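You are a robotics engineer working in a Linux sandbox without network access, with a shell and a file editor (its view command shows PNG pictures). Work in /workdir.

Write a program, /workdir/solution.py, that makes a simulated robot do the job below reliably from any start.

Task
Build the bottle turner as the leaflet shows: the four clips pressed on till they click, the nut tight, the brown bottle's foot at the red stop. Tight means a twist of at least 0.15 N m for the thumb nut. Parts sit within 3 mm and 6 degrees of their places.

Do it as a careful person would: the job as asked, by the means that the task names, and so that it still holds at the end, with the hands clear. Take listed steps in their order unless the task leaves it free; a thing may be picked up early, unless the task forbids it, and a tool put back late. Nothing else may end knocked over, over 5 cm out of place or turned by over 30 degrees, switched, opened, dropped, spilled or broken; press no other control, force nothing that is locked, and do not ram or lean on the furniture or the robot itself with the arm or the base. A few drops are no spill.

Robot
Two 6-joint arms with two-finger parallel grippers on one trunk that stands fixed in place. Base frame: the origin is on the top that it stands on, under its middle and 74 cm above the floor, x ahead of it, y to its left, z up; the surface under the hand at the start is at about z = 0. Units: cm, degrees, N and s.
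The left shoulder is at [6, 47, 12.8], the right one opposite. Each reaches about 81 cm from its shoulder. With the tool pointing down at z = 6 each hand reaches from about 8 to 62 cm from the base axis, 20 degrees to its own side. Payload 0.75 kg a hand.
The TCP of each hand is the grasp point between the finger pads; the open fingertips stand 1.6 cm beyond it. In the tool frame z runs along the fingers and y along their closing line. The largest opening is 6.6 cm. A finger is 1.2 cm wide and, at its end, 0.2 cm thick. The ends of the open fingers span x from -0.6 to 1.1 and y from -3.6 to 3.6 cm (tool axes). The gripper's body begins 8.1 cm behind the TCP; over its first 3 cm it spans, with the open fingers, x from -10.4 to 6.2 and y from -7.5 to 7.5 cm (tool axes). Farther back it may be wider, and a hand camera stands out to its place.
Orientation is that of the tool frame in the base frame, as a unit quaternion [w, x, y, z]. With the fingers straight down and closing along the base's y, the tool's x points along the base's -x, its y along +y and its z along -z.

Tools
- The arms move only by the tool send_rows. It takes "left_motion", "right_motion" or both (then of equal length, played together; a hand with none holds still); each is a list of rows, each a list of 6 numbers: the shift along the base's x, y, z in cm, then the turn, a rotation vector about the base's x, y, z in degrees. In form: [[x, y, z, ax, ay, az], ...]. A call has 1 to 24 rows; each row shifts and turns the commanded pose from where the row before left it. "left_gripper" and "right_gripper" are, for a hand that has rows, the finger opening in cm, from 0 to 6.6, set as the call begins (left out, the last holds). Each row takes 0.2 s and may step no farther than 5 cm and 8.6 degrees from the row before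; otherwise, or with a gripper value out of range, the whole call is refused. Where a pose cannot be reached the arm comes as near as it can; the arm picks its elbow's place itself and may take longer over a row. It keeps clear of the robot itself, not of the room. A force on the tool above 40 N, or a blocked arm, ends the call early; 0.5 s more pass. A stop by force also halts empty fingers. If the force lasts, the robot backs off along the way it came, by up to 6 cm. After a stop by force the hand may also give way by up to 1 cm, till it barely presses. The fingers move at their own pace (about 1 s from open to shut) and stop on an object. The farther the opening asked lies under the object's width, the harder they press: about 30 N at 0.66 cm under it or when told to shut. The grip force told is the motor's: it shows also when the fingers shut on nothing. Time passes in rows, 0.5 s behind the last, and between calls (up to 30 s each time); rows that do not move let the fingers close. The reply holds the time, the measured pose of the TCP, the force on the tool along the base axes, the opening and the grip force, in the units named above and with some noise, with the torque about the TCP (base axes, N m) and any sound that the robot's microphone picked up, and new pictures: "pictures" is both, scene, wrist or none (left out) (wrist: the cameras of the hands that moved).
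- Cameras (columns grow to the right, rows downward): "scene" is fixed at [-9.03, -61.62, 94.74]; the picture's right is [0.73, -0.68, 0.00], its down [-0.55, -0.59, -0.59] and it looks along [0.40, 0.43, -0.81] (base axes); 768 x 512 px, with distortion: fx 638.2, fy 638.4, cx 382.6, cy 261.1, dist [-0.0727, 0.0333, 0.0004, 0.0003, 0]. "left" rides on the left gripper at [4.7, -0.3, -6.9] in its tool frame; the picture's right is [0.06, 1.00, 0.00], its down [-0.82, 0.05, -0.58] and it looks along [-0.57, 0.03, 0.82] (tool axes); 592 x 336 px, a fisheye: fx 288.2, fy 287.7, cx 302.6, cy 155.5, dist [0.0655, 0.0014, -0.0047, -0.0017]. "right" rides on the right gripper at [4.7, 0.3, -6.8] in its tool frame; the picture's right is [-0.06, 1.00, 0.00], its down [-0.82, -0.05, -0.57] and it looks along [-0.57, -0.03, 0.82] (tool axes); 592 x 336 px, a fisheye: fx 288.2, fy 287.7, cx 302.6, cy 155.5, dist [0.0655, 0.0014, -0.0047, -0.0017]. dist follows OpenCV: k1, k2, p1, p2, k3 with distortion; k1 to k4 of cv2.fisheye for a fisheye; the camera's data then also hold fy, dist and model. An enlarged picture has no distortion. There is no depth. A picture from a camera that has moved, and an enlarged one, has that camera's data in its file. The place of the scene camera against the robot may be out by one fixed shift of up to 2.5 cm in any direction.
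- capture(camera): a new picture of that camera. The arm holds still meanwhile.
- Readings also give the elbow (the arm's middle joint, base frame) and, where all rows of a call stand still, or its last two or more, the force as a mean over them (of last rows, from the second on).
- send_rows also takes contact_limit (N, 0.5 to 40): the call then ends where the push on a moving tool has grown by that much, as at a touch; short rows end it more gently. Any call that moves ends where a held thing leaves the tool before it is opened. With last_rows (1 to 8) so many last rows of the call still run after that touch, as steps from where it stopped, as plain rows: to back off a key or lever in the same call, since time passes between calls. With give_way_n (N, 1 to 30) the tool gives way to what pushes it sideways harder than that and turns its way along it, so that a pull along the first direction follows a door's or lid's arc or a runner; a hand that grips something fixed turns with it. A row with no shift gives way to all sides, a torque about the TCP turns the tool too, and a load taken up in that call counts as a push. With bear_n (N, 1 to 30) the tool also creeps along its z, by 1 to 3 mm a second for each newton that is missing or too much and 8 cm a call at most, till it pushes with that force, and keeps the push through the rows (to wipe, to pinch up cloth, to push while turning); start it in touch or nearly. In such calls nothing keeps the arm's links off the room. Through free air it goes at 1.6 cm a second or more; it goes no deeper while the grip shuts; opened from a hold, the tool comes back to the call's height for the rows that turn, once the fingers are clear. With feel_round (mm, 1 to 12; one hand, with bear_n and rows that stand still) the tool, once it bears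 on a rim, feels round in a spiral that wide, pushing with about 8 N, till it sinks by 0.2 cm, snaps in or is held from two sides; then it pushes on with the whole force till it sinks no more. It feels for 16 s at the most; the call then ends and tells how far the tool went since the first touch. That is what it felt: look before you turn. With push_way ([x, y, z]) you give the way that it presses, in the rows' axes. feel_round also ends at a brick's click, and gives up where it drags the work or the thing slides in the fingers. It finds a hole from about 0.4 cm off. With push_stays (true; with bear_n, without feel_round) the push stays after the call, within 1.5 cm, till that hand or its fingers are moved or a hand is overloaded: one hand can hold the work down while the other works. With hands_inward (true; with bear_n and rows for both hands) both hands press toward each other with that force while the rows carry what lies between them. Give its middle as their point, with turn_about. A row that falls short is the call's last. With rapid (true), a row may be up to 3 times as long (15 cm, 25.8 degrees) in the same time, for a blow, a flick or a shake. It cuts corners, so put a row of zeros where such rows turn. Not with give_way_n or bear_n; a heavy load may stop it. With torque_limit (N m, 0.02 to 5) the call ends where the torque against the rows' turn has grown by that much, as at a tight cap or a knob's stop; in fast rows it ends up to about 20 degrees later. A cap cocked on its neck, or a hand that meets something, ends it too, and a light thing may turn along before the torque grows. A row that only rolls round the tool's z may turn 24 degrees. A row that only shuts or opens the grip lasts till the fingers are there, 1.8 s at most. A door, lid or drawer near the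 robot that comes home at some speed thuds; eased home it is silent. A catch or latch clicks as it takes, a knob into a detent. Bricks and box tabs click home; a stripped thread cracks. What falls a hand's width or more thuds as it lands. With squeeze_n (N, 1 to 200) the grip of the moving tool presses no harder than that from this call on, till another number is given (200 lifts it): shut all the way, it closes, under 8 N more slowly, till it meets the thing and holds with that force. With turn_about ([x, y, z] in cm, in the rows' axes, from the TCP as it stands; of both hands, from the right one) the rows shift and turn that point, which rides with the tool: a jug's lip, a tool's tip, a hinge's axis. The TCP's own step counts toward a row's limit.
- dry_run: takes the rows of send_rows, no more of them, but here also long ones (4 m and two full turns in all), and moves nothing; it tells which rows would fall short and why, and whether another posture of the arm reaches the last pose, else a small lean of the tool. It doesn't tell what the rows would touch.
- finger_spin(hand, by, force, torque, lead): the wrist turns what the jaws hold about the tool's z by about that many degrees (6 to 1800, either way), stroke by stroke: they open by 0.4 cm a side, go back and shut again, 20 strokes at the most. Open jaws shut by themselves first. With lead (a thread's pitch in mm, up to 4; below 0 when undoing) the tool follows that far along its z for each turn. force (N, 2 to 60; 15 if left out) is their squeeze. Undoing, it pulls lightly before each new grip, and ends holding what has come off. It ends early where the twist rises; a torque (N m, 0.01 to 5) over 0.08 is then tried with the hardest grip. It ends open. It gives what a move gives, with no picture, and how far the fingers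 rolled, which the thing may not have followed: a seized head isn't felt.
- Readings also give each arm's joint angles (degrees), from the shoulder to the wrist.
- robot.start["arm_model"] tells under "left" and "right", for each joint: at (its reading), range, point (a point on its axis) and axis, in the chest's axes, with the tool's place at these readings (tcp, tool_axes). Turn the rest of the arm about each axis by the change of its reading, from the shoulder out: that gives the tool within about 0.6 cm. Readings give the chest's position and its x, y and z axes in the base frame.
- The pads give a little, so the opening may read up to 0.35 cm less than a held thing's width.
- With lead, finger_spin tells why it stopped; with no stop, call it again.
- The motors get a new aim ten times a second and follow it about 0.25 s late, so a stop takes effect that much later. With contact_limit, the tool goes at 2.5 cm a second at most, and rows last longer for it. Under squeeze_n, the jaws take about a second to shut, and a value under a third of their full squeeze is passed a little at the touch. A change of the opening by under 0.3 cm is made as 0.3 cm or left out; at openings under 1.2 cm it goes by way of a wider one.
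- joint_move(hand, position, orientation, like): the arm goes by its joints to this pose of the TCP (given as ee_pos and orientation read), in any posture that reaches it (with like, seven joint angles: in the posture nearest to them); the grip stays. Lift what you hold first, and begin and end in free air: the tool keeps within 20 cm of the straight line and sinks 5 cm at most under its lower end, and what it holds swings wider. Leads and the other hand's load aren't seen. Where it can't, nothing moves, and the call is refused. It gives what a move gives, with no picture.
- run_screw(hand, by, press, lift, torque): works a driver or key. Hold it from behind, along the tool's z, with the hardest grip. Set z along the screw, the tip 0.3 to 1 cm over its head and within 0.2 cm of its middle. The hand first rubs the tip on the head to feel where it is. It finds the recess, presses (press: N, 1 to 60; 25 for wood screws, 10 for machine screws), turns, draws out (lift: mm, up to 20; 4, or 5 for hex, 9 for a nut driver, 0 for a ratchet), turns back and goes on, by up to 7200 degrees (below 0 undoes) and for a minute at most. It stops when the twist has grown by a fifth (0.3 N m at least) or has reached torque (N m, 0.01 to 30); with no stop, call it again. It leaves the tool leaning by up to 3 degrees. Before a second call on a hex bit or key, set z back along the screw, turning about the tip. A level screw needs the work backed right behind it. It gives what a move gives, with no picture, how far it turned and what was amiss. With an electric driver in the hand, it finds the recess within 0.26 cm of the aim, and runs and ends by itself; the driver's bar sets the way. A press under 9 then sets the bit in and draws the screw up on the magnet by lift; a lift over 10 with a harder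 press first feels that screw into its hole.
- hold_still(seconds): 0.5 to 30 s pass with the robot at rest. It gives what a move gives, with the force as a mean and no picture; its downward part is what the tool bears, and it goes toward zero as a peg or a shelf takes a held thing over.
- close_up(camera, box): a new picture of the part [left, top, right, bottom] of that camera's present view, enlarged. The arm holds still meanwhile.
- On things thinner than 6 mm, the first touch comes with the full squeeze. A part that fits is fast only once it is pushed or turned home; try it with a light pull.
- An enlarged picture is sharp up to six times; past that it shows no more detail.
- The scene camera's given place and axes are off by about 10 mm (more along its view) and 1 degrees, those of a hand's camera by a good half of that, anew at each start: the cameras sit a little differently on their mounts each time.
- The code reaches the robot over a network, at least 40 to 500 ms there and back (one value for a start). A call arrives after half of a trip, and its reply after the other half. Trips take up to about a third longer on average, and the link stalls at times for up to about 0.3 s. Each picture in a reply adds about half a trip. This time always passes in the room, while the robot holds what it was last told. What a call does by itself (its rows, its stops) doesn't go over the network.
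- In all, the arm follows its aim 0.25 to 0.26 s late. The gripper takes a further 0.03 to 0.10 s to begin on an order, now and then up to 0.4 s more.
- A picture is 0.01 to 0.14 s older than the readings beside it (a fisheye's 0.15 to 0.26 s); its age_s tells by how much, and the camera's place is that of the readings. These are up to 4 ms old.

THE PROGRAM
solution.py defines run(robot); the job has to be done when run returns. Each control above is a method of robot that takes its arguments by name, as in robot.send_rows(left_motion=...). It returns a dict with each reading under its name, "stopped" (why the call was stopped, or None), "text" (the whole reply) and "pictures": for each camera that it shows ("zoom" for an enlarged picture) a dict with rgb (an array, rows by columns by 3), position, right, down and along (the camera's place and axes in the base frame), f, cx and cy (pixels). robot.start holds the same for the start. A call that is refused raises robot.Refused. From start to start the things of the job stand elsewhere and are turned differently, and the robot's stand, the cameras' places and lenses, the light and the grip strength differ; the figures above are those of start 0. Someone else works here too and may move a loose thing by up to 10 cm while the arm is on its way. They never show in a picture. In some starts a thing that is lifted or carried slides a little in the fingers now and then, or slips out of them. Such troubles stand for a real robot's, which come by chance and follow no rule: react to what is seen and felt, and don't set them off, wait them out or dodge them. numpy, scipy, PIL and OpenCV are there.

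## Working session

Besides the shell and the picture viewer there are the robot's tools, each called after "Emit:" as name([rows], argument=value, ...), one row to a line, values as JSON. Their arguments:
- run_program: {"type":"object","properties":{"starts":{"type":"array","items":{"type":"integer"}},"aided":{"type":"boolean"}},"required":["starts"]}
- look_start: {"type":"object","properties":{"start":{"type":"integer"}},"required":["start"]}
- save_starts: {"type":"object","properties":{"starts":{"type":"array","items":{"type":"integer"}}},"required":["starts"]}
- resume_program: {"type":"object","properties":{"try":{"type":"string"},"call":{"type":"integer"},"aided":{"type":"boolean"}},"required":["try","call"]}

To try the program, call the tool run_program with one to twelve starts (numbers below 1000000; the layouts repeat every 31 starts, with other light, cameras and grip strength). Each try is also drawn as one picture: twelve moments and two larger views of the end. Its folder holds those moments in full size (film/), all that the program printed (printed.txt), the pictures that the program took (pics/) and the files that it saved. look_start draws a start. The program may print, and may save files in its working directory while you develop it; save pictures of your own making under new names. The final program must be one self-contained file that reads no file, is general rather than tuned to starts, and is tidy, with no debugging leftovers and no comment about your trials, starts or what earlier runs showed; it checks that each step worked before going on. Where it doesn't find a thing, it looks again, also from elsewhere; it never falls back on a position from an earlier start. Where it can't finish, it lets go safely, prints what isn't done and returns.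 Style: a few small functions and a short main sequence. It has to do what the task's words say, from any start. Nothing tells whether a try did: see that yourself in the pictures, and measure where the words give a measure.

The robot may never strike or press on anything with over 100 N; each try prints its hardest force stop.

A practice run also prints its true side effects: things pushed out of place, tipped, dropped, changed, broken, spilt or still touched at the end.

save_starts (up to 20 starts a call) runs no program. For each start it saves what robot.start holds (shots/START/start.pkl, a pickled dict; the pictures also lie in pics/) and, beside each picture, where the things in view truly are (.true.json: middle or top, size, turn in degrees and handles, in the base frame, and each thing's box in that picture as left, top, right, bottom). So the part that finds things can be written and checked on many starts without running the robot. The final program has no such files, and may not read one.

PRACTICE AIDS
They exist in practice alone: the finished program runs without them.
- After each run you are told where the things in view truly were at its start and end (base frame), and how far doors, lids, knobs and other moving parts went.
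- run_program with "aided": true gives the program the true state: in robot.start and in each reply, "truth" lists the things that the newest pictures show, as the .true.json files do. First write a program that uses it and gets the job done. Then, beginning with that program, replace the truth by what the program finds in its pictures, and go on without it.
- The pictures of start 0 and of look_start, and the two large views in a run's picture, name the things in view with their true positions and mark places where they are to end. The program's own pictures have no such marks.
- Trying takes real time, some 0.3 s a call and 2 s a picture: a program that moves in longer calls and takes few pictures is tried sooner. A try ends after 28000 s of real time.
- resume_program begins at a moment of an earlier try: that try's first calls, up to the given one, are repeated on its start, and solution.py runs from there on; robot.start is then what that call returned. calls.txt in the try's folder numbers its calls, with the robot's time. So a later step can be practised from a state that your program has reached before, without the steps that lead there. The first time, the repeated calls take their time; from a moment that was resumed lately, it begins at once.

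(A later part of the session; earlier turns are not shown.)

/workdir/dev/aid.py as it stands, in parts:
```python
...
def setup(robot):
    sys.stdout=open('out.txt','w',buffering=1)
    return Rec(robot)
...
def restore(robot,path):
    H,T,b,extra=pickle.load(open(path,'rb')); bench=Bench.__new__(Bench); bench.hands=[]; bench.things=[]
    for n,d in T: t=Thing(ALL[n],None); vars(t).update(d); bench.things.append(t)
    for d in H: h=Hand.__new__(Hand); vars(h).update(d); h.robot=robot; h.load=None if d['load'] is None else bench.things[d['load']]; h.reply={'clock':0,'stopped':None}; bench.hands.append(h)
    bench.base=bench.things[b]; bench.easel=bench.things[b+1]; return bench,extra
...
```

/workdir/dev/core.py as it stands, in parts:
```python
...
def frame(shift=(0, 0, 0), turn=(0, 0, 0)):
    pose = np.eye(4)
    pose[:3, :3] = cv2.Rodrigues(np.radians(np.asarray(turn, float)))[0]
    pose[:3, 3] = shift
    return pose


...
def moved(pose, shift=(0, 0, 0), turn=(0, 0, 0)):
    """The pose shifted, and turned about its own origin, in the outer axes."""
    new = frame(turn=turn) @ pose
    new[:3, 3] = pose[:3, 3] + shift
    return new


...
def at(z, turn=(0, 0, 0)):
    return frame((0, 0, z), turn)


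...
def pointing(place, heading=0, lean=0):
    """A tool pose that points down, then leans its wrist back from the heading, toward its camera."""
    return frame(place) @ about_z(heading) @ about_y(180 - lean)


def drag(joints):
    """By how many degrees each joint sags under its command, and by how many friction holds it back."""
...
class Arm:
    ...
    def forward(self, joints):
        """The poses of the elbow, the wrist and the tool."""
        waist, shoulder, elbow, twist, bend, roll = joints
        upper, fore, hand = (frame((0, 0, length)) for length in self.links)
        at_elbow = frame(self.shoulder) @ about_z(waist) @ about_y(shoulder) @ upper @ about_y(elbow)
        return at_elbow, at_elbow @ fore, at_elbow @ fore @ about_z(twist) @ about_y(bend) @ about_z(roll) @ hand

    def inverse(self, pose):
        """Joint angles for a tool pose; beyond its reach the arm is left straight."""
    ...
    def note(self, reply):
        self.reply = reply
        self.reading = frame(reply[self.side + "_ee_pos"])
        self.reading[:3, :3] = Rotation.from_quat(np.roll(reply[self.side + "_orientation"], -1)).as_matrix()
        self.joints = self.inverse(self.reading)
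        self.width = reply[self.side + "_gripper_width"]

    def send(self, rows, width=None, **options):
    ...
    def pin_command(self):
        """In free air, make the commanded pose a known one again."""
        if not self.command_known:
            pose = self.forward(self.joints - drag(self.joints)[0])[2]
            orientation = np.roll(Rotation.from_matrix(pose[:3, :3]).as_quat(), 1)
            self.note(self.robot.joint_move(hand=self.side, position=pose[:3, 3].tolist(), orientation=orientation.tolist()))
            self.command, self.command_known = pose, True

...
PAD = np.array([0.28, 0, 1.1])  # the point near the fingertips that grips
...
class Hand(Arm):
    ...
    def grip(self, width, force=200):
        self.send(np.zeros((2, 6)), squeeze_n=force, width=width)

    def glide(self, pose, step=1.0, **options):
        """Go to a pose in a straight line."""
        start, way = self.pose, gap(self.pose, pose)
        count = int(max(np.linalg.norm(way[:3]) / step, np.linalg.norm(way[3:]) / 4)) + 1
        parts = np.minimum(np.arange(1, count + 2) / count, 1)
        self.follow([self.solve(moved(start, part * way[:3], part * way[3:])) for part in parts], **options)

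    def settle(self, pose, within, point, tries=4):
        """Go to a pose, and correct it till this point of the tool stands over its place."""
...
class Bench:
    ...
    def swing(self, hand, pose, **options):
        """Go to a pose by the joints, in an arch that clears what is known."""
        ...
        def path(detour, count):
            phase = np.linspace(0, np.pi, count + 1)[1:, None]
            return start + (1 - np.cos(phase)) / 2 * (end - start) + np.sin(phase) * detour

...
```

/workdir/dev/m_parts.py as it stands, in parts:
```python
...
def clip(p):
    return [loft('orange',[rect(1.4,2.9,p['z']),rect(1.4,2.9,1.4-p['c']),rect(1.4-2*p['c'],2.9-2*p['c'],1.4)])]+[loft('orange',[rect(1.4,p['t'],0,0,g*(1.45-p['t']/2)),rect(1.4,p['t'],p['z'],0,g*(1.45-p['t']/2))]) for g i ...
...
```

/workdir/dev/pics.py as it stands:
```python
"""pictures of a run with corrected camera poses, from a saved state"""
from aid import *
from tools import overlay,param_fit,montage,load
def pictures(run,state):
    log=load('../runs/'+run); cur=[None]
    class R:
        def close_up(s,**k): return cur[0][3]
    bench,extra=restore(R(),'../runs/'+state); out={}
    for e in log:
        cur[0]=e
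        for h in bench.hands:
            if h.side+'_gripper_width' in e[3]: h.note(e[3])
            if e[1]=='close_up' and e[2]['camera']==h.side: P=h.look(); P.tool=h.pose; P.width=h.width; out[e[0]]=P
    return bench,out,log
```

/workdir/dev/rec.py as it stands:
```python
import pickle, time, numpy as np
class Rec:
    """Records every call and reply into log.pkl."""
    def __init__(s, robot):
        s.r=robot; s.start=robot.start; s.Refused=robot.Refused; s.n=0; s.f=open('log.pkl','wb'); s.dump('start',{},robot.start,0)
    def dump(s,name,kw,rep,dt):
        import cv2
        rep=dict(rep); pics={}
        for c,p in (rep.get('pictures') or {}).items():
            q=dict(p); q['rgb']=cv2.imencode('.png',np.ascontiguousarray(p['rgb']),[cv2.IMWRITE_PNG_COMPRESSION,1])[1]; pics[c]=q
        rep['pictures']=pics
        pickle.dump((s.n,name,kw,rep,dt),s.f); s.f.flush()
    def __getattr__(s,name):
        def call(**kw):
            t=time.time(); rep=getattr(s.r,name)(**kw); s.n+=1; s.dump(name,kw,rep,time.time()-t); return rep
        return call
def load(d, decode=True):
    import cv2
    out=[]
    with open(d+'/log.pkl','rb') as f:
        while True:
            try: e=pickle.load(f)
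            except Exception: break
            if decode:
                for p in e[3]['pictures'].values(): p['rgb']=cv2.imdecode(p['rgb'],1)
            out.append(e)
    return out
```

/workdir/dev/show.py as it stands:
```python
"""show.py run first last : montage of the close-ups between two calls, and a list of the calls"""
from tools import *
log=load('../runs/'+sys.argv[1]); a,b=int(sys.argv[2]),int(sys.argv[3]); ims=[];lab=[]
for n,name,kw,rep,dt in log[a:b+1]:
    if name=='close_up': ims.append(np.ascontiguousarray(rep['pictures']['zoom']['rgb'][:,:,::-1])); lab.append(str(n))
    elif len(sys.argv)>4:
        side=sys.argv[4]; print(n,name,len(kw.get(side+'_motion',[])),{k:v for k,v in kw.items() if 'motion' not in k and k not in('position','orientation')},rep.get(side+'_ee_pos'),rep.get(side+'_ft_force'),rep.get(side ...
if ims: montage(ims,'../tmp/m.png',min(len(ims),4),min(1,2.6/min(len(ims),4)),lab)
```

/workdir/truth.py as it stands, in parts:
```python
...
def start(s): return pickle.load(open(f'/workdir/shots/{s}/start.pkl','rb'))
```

```bash
cd /workdir && cut -c1-290 runs/022_start11/out.txt | grep -v settle; cd dev; python3 show.py 022_start11 1 100
```

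```text
  turn [  0.04   0.04   0.04   0.18  -0.26 -55.05] [-4.9, -8.5, -2.7] [0.41, -0.11, 0.13] 0.055 2.33 32.9 None [] 451.7
   still 0.027042742468830316
   still 0.002617822706169137
  turn [-0.09 -0.03 -0.03 -0.1   0.1  55.17] [-8.8, -4.6, -1.4] [-0.05, -0.04, 0.0] -0.013 3.53 0.0 None [] 459.3
  turn [  0.03   0.01   0.02   0.39   0.05 -54.8 ] [-6.0, -8.9, -1.3] [0.34, -0.13, 0.15] 0.007 2.33 32.6 None [] 464.7
   still -0.0072223798439856254
   still -0.0284518643502389
  turn [-0.11 -0.04 -0.04 -0.31 -0.17 54.94] [-9.3, -6.1, -2.7] [0.04, -0.16, -0.08] 0.006 3.53 0.1 None [] 472.3
  turn [ 0.02 -0.08  0.05 -0.34 -0.3  23.69] [-3.9, -2.6, -0.6] [0.14, -0.39, -0.13] -0.005 2.33 33.2 stopped in row 5 (right hand): the torque grew by the amount asked; the commanded pose is now the measured one [] 478.3
   still 0.03246593590796469
   still 0.0036917820447935784
  turn [ 0.23  0.02  0.87 -0.21 -0.79 55.25] [-9.6, -5.9, -3.2] [0.05, -0.2, -0.05] -0.040 3.53 0.0 None [] 486.1
  turn [-0.01 -0.09  0.12 -0.25  0.1  51.17] [-8.5, -6.4, -4.2] [0.09, -0.28, -0.2] 0.068 2.33 33.3 stopped in row 3 (right hand): the torque grew by the amount asked; the commanded pose is now the measured one [] 491.4
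   still 0.02546862513980668
   still 0.031061155950626276
== SAVED 33 hopper 0 497.6
plan 0.01 lean 7.016709298534876e-15 5
see hopper 0.71 0.62 450 [ 0.19  0.15 -0.48 -0.11  0.18 -0.15]
see hopper 0.83 0.82 838 [-0.07  0.03  0.4  -0.11  0.2   0.86]
grip 4.87 [-0.04 -0.05  0.1   0.5   0.    0.17]
held 0.63 0.73 788 [ 0.04  0.03  0.07 -0.27  0.22  0.12]
base 1.00 0.96 694 [ 0.01 -0.06 -0.06 -0.09  0.14 -0.02]
host 0.56 0.61 248 [-0.02 -0.18  0.04 -0.32  0.41  2.53]
held 0.65 0.75 788 [-0.    0.   -0.    0.   -0.01  0.01]
base 0.99 0.96 673 [-0.02 -0.   -0.08 -0.08  0.19  0.02]
host 0.52 0.61 322 [-0.01 -0.19  0.04 -0.53  0.19  2.7 ]
  lower 1.38 [-0.18  0.03  1.5  -0.47 -0.03  0.22] [2.1, 4.6, 15.0] None []
  lower 0.40 [-0.11  0.14  0.62  0.02 -0.16  0.29] [1.9, 1.9, 4.8] None []
  lower -0.48 [-0.22  0.26  0.04  0.51 -0.14  0.44] [0.5, 4.3, 19.5] None []
base 0.97 0.93 764 [-0.04 -0.05 -0.04 -0.19  0.14  0.01]
host 0.63 0.64 267 [-0.02 -0.23  0.04  0.17  0.63  2.29]
final 0.93 0.88 477 [ 0.05 -0.06  0.04  1.04  0.25 -0.33]
```

View /workdir/tmp/m.png

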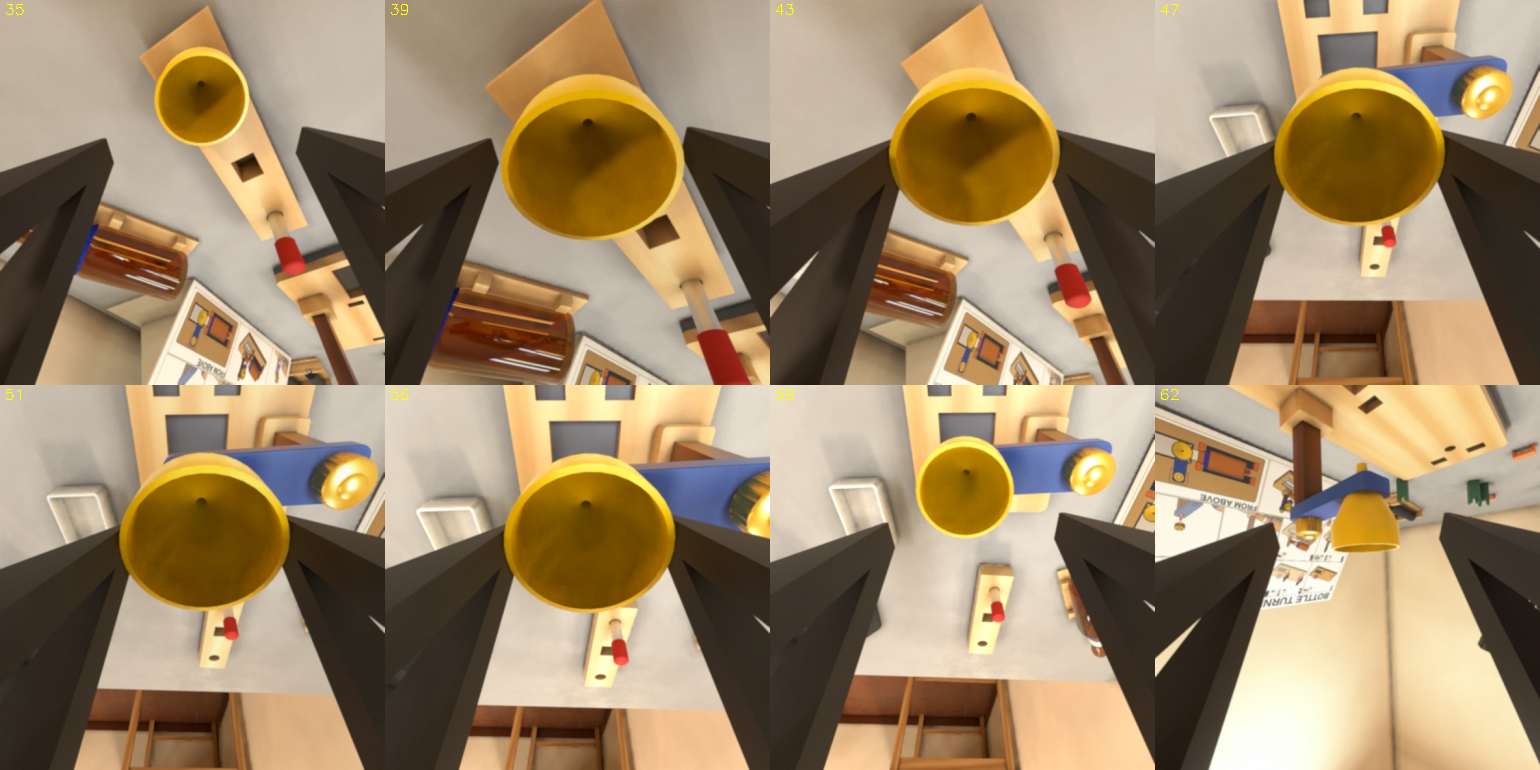

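```bash
cd /workdir/dev && python3 show.py 022_start11 14 34 right | cut -c1-200; python3 - <<'EOF'
from rec import load
log=load('../runs/022_start11',False)
for e in log:
    if e[3].get('stopped'): print(e[3]['text'][-420:]); break
EOF
```

```text
14 hold_still 0 {'seconds': 0.5} [38.12, -16.11, 16.08] [-3.7, -6.9, -0.5] 2.33  
15 send_rows 2 {'right_gripper': 3.5} [38.09, -16.1, 16.07] [-0.3, 0.4, -1.4] 3.53  
16 send_rows 16 {} [38.16, -16.48, 15.93] [-9.3, -6.1, -2.7] 3.53  
17 send_rows 2 {} [38.13, -16.48, 15.95] [-9.7, -5.2, -3.9] 3.53  
18 send_rows 2 {} [38.22, -16.34, 15.97] [-9.2, -6.1, -3.8] 3.53  
19 send_rows 2 {'squeeze_n': 200, 'right_gripper': 0.0} [38.22, -16.32, 16.01] [-9.2, -6.4, -0.1] 2.33  
20 send_rows 16 {'torque_limit': 0.22} [38.19, -16.4, 16.02] [-3.9, -2.6, -0.6] 2.33 stopped in row 5 (right hand): the torque grew by the amount asked; the commanded pose is now the measured one 
21 hold_still 0 {'seconds': 0.5} [38.22, -16.43, 16.04] [-5.7, -5.0, -0.6] 2.33  
22 hold_still 0 {'seconds': 0.5} [38.22, -16.43, 16.05] [-5.3, -4.7, 0.0] 2.33  
23 send_rows 2 {'right_gripper': 3.5} [38.2, -16.5, 16.03] [-4.0, -3.2, -1.7] 3.53  
24 send_rows 16 {} [38.36, -16.22, 16.84] [-9.6, -5.9, -3.2] 3.53  
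25 send_rows 2 {} [38.33, -16.21, 16.79] [-1.7, -1.5, 2.7] 3.53  
26 send_rows 2 {} [38.32, -16.21, 16.31] [1.9, 1.2, 4.3] 3.53  
27 send_rows 2 {} [38.24, -16.33, 15.98] [-0.3, -0.5, 1.5] 3.53  
28 send_rows 2 {'squeeze_n': 200, 'right_gripper': 0.0} [38.2, -16.4, 15.94] [-2.2, -3.4, 1.6] 2.33  
29 send_rows 16 {'torque_limit': 0.22} [38.26, -16.44, 16.09] [-8.5, -6.4, -4.2] 2.33 stopped in row 3 (right hand): the torque grew by the amount asked; the commanded pose is now the measured one 
30 hold_still 0 {'seconds': 0.5} [38.28, -16.45, 16.09] [-7.5, -6.2, -5.0] 2.33  
31 hold_still 0 {'seconds': 0.5} [38.29, -16.45, 16.09] [-7.2, -5.3, -3.7] 2.33  
32 send_rows 2 {'right_gripper': 3.5} [38.26, -16.46, 16.1] [1.9, 1.3, 2.0] 3.53  
33 send_rows 7 {} [38.51, -18.36, 20.74] [0.0, 1.1, -6.5] 3.53  
34 send_rows 20 {'right_gripper': 6.6} [36.45, -51.8, 13.51] [1.3, 1.5, 5.5] 6.6  
ht_gripper_width: 2.33
right_finger_force: 33.2
right_joint angles: [38.8, 4.2, 0.0, 101.3, 13.2, 53.7, -33.0]
right_elbow: [12.3, -41.91, 42.3]
right joints allow a turn about the tool's z of: [200.0, -140.0]
chest position: [-0.01, -0.0, 12.8]
chest axes: [[1.0, 0.0, 0.0], [0.0, 1.0, 0.0], [0.0, 0.0, 1.0]]
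stopped in row 5 (right hand): the torque grew by the amount asked; the commanded pose is now the measured one
```

```bash
cd /workdir
awk '/SAVED.*clip/{c++} c==1||c==2' runs/016_start1/out.txt | cut -c1-170 | head -48
cd dev; cat > k4.py <<'EOF'
from pics import *
rows=[]
for run in ('019_start25','019_start11','021_start11'):
  log=load('../runs/'+run,False)
  class R: start=pickle.load(open('../shots/0/start.pkl','rb'))
  if run[:3]=='021': continue
  R.start=log[0][3]; A=Arm(R,'right'); cmd=None
  for n,name,kw,rep,dt in log[1:]:
    if name=='joint_move' and kw['hand']=='right':
        cmd=frame(kw['position']); cmd[:3,:3]=Rotation.from_quat(np.roll(kw['orientation'],-1)).as_matrix()
    if name=='send_rows' and 'right_motion' in kw and cmd is not None:
        for r in kw['right_motion']: cmd=moved(cmd,r[:3],r[3:])
        if 'bear_n' in kw or rep['stopped']: cmd=None; continue
        A.note(rep); q=A.joints; J=np.stack([gap(A.reading,A.forward(q+d)[2])*1e3 for d in np.eye(6)*1e-3],1); J[:3]*=180/np.pi/100
        tau=J.T@np.r_[rep['right_ft_force'],rep['right_moment']]; rows.append(np.r_[A.inverse(cmd)-q,drag(q)[0],tau,drag(q)[1]])
D=np.array(rows); print(len(D))
for k in range(6):
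    X=np.c_[D[:,k],D[:,6+k]+1e-6]; c,*_=np.linalg.lstsq(X,D[:,12+k],rcond=None); print(k,'Nm/deg',c.round(3),'res',(X@c-D[:,12+k]).std().round(3),'range',D[:,k].min().round(2),D[:,k].max().round(2))
EOF
python3 k4.py
```

```text
== SAVED 178 clip 321.7 101.6
plan 1.08 lean 7.016709298534876e-15 2.9
see clip 0.97 1.31 247 [-0.38  0.02 -0.03 -0.07  0.05 -0.41]
  settle 1 [ 0.14  0.08 -0.03]
  settle 1 [ 0.07 -0.   -0.08]
see clip 0.60 1.04 403 [-0.03 -0.06  0.04 -0.08 -0.08 -0.29]
  settle 0 [ 0.04 -0.08 -0.06]
grip 2.78 [-0.08  0.04  0.06 -0.01 -0.36 -0.01]
held 0.95 1.25 300 [ 0.08 -0.03 -0.21 -0.04 -4.31  0.03]
base 1.00 0.99 787 [ 0.1   0.    0.01 -0.12 -0.2  -0.05]
host 0.80 1.51 94 [ 0.09  0.01  0.07 -0.24  1.89 -0.  ]
  settle 1 [-0.15 -0.11 -0.01]
held 0.92 1.20 300 [-0.   -0.02 -0.03 -0.12 -0.98 -0.33]
base 0.98 0.98 736 [-0.01 -0.02  0.01 -0.15 -0.16 -0.  ]
host 0.86 1.74 58 [ 0.07  0.01  0.06 -0.23  2.08 -0.11]
  settle 2 [-0.08 -0.04  0.  ]
  lower 0.40 [ 0.01  0.02  0.38 -0.07  0.04  0.14] [2.7, -3.1, 6.2] None []
  lower -0.50 [ 0.05 -0.13  0.33 -0.76 -0.43  0.14] [5.8, -11.9, 18.2] None []
  lower -0.50 [ 0.06 -0.18  0.34 -0.76 -0.43  0.14] [4.1, -9.0, 16.9] None []
  lower -0.50 [ 0.09 -0.2   0.34 -0.76 -0.43  0.14] [6.9, -13.3, 17.7] None []
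  lower -0.50 [ 0.08 -0.16  0.33 -0.76 -0.43  0.14] [4.0, -8.2, 16.4] None []
  bear [ 0.08 -0.16  0.34 -0.76 -0.43  0.14] None [4.62, -8.81, 16.24] []
  bear [ 0.14 -0.32  0.23 -1.85 -1.    0.06] None [4.24, -9.37, 23.75] ['heard: snap']
base 1.00 0.96 1005 [ 0.2  -0.33  0.12 -0.14 -0.12 -0.03]
host 0.00 0.00 0 [0. 0. 0. 0. 0. 0.]
final 0.93 1.34 225 [ 0.04  0.3  -0.02 -0.05  0.22  0.02]
== SAVED 202 clip 362.4 101.6
plan 1.36 lean 7.016709298534876e-15 2.9
see clip 0.98 1.27 243 [-0.04  0.09 -0.11  0.14 -0.07  0.13]
  settle 1 [ 0.06 -0.08  0.08]
  settle 1 [ 0.05 -0.09  0.04]
see clip 0.74 1.25 406 [ 0.03  0.16 -0.01  0.05  0.04  0.07]
  settle 0 [ 0.05  0.05 -0.  ]
grip 2.78 [-0.07 -0.    0.   -0.03 -0.04 -0.06]
held 0.63 1.47 288 [ 0.1   0.   -0.08 -0.02  1.75 -0.46]
base 1.00 0.99 1133 [-0.17  0.31 -0.15  0.14  0.03  0.04]
host 1.00 1.57 128 [-0.05  0.02  0.06 -0.75 -1.48  0.38]
  settle 1 [ 0.02  0.07 -0.17]
held 0.64 1.38 289 [ 0.   -0.   -0.    0.05 -0.25 -0.11]
base 1.00 0.99 1024 [-0.03  0.06  0.06 -0.01 -0.15  0.03]
host 1.00 1.53 84 [-0.07  0.01  0.08 -0.44 -1.01 -0.01]
  settle 2 [-0.06 -0.06  0.05]
  lower 0.35 [ 0.04  0.05  0.29 -0.12  0.22 -0.1 ] [1.0, -2.0, 4.2] None []
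  lower -0.50 [ 0.11 -0.17  0.11 -0.74 -0.16 -0.1 ] [0.9, -3.9, 13.5] None []
  bear [ 0.14 -0.24  0.07 -1.07 -0.19 -0.1 ] None [1.48, -4.05, 15.0] []
  bear [ 0.23 -0.67  0.01 -2.72 -0.9  -0.26] None [1.47, -4.62, 23.74] []
base 0.99 0.99 1260 [-0.01 -0.05  0.05 -0.03 -0.1  -0.03]
host 0.00 0.00 0 [0. 0. 0. 0. 0. 0.]
102
0 Nm/deg [    -1.55 101855.26] res 0.591 range -1.19 0.57
1 Nm/deg [-2.14 -2.78] res 2.737 range -4.13 4.49
2 Nm/deg [-3.44 -4.49] res 3.081 range -1.87 2.23
3 Nm/deg [-1.15 -1.96] res 0.271 range -1.09 2.16
4 Nm/deg [-0.17 -3.81] res 1.858 range -1.51 1.81
5 Nm/deg [   -0.04 -8437.28] res 0.043 range -0.83 0.99
```

```bash
cd /workdir/dev && cat >> k4.py <<'EOF'
for k in (1,2,4):
    o=np.argsort(D[:,k]+D[:,6+k]); print(k,' '.join('%.1f:%.1f'%(D[i,k]+D[i,6+k],D[i,12+k]) for i in o[::3]))
EOF
python3 k4.py | tail -3
```

```text
1 -2.4:-1.7 -2.0:-0.9 -1.7:-0.9 -1.3:2.0 -1.1:-0.4 -0.9:1.3 -0.9:-0.0 -0.8:0.9 -0.7:1.5 -0.6:0.1 -0.6:0.1 -0.5:-0.0 -0.5:0.2 -0.4:0.4 -0.1:-0.5 -0.1:-0.7 0.6:-0.6 0.7:-0.7 0.8:2.4 0.8:1.7 0.8:-1.4 0.9:1.2 1.0:-1.1 1.0:1.8 1.1:0.6 1.1:-1.5 1.1:2.1 1.2:1.5 1.2:-4.0 1.3:-1.4 2.0:0.5 3.4:-8.3 5.3:-15.5 5.8:-18.7
2 -1.5:3.5 -0.7:3.9 -0.7:1.8 -0.6:3.8 -0.4:3.9 -0.3:-1.1 -0.2:1.0 -0.2:2.1 -0.2:1.7 -0.1:-1.5 0.0:-1.7 0.0:0.8 0.1:3.6 0.1:1.2 0.1:-3.1 0.2:-1.1 0.2:-1.5 0.3:-2.9 0.4:-2.5 0.4:4.3 0.5:-0.5 0.5:-2.1 0.5:-0.6 0.6:-1.4 0.6:-4.0 0.7:-1.9 0.8:-0.8 0.9:-4.5 1.1:-3.7 1.2:-4.5 1.3:4.4 1.3:-4.0 1.6:-2.8 2.1:-4.7
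4 -1.3:-0.0 -1.0:-3.9 -0.7:3.6 -0.6:-4.3 -0.5:-0.1 -0.5:0.6 -0.5:-0.2 -0.4:-0.4 -0.3:-0.5 -0.3:0.3 -0.3:-1.1 -0.2:1.6 -0.2:-0.2 -0.1:-1.6 -0.1:-0.9 -0.1:-1.9 -0.0:-0.6 0.0:1.9 0.0:0.6 0.1:2.3 0.1:-0.0 0.1:-0.5 0.2:-1.9 0.2:-1.8 0.2:-0.9 0.3:-0.3 0.4:-0.1 0.4:-1.5 0.5:-0.7 0.6:1.7 0.7:2.8 0.8:1.7 1.1:-2.4 1.6:-2.5
```

```bash
cd /workdir && cat > solution.py <<'EOF'
import sys; sys.path.insert(0,'/workdir/dev')
from aid import *
def run(robot):
    robot=setup(robot)
    bench,_=restore(robot,'/workdir/runs/019_start11/state_35.pkl'); L,R=bench.hands; L.note(robot.hold_still(seconds=.5)); h=L; rng=np.random.default_rng(0); out=[]
    h.grip(0)
    for p,hd,ln in [((22,10,0),-66,0),((22,10,0),-90,28),((22,10,0),-30,28),((18,-3,0),-76,20),((18,-3,0),-110,30),((36,48,0),0,-15),((36,48,0),50,25)]:
        T=pointing(p,hd,ln)@at(-1.55); bench.swing(h,moved(T,(0,0,3)))
        for k in range(7):
            h.settle(moved(T,(0,0,.9)),.2,PAD,2); h.glide(moved(T,(0,0,-.3)),.3,free=False); q0=h.joints; c0=h.inverse(h.command)
            d=np.r_[rng.uniform(-.7,.7,2),-rng.uniform(.6,1.5),rng.uniform(-1.5,1.5,3)]
            h.send([d/5]*5+[d*0]*3); out.append((q0,c0,h.joints,h.inverse(h.command),h.reply['left_mean force'],h.reply['stopped']))
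            h.send([-d/2]*2); h.pin_command()
        h.glide(moved(T,(0,0,5)),free=False)
    pickle.dump(out,open('press.pkl','wb'))
EOF
```

```text
(no output)
```

Emit:
resume_program(try="019_start11", call=35, aided=true)

```text
start 11: the program crashed; ended at 160 s after 17 calls; force stops 1, the hardest at 44 N; side effects: none; picture: runs/023_start11/film.png
truly, at the start (base frame, cm): turner base middle [32.4, -8.8, 2.3], turned -86.0 degrees; bearing block middle [18.4, 37.7, 2.5], turned -64.0 degrees; bearing block middle [29.6, 26.9, 2.5], turned -97.0 degrees; bearing block middle [30.9, 23.4, 2.5], turned -117.0 degrees; bearing block middle [41.7, 11.6, 2.5], turned -104.0 degrees; roller middle [49.7, 27.2, 2.3], turned -94.0 degrees; roller middle [56.1, 26.8, 2.3], turned -94.0 degrees; small brown bottle middle [55.2, -43.2, 3.7], turned -62.0 degrees; stop peg middle [36.7, -37.4, 4.7], turned 89.0 degrees; hopper post middle [36.6, -44.1, 7.2], turned -91.0 degrees; hopper arm middle [27.2, -33.1, 0.6], turned 171.0 degrees; sand hopper middle [36.4, -51.9, 3.7], turned 89.0 degrees; catch pan middle [18.5, -26.7, 1.5], turned -84.0 degrees; bearing clip middle [29.9, 36.3, 0.7], turned -110.0 degrees; bearing clip middle [15.3, 29.1, 0.7], turned -74.0 degrees; bearing clip middle [17.8, 25.4, 0.7], turned -105.0 degrees
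truly, at the end (base frame, cm): turner base middle [40.9, -7.2, 2.3], turned -80.0 degrees; bearing block middle [18.4, 37.7, 2.5], turned -64.0 degrees; bearing block middle [29.6, 26.9, 2.5], turned -97.0 degrees; bearing block middle [30.9, 23.4, 2.5], turned -117.0 degrees; bearing block middle [41.7, 11.6, 2.5], turned -104.0 degrees; roller middle [49.7, 27.2, 2.3], turned -94.0 degrees; roller middle [56.1, 26.8, 2.3], turned -94.0 degrees; small brown bottle middle [55.2, -43.2, 3.7], turned -62.0 degrees; stop peg middle [36.7, -37.4, 4.7], turned 89.0 degrees; hopper post middle [36.6, -44.1, 7.2], turned -91.0 degrees; hopper arm middle [27.2, -33.1, 0.6], turned 171.0 degrees; sand hopper middle [36.4, -51.9, 3.7], turned 89.0 degrees; catch pan middle [18.5, -26.7, 1.5], turned -84.0 degrees; bearing clip middle [29.9, 36.3, 0.7], turned -110.0 degrees; bearing clip middle [15.3, 29.1, 0.7], turned -74.0 degrees; bearing clip middle [17.8, 25.4, 0.7], turned -105.0 degrees
Traceback (most recent call last):
  File "solution.py", line 12, in run
    h.send([d/5]*5+[d*0]*3); out.append((q0,c0,h.joints,h.inverse(h.command),h.reply['left_mean force'],h.reply['stopped']))
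                                                                             ~~~~~~~^^^^^^^^^^^^^^^^^^^
KeyError: 'left_mean force'
```

```bash
cd /workdir/dev && cat > k5.py <<'EOF'
from pics import *
out=pickle.load(open('../runs/023_start11/press.pkl','rb'))
class R: start=pickle.load(open('../shots/11/start.pkl','rb'))
A=Arm(R,'left'); S=[]
for q0,c0,q,c,F,st in out:
    if st: print(st[:60]); continue
    tip=lambda q:(A.forward(q)[2]@at(1.55))[:3,3]
    J=np.stack([(tip(q+d)-tip(q))*1e3 for d in np.eye(6)*1e-3],1)*180/np.pi/100
    sag,fr=drag(q); e=c+sag-q; way=np.clip((q-q0)/.1,-1,1)
    S.append((J,e,fr,way,np.array(F),tip(q)-tip(q0)))
def res(x):
    C=x[:6]; r=[]
    for k,(J,e,fr,way,F,_) in enumerate(S):
        f=x[7+3*k:10+3*k]; sig=np.hypot(.12,fr*.5)
        r+=[(e+C*(J.T@f)-x[6]*fr*np.where(abs(way)>.9,way,np.sign(e)*.6))/sig,(f-F)/[7,7,3]]
    return np.concatenate(r)
x0=np.r_[1.3,.22,.25,2,1.5,2,1,np.concatenate([s[4] for s in S])]
r=least_squares(res,x0,loss='soft_l1'); cov=np.linalg.pinv(r.jac.T@r.jac); print('deg/Nm',r.x[:7],np.sqrt(np.diag(cov))[:7],'rms',r.fun.reshape(-1,9).std(0))
for k in range(0,len(S),4): print(S[k][1],S[k][4],r.x[7+3*k:10+3*k],S[k][5])
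EOF
python3 k5.py
```

```text
Traceback (most recent call last):
  File "/workdir/dev/k5.py", line 2, in <module>
    out=pickle.load(open('../runs/023_start11/press.pkl','rb'))
                    ~~~~^^^^^^^^^^^^^^^^^^^^^^^^^^^^^^^^^^^^^^
FileNotFoundError: [Errno 2] No such file or directory: '../runs/023_start11/press.pkl'
```

```bash
cd /workdir && ls . src dev runs | head -120
```

```text
.:
build.py
dev
montage.py
pics
runs
shots
solution.py
src
start0
tmp
truth.py

dev:
__pycache__
aid.py
arm.py
bp.py
col.py
core.py
d1.py
d2.py
d3.py
d4.py
d5.py
d6.py
f1.py
g.py
k1.py
k2.py
k3.py
k4.py
k5.py
kin.py
m_base.py
m_bottle.py
m_finger.py
m_finger2.py
m_nut.py
m_parts.py
m_parts2.py
o1.py
o2.py
o3.py
p1.py
p2.py
pics.py
rec.py
replay.py
shapes.py
show.py
t1.py
tools.py
vis.py

runs:
002_start1
004_start16
005_start16
005_start30
006_start0
007_start0
008_start0
009_start0
010_start0
011_start0
011_start3
011_start5
012_start1
012_start13
012_start17
012_start2
012_start22
012_start25
012_start28
012_start4
012_start8
012_start9
013_start0
014_start22
014_start5
015_start3
015_start9
016_start1
016_start13
017_start0
018_start11
018_start25
019_start11
019_start25
020_start11
021_start11
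022_start11
023_start11

src:
a_geometry.py
b_vision.py
c_parts.py
d_arm.py
e_find.py
f_hand.py
g_bench.py
h_survey.py
i_work.py
```

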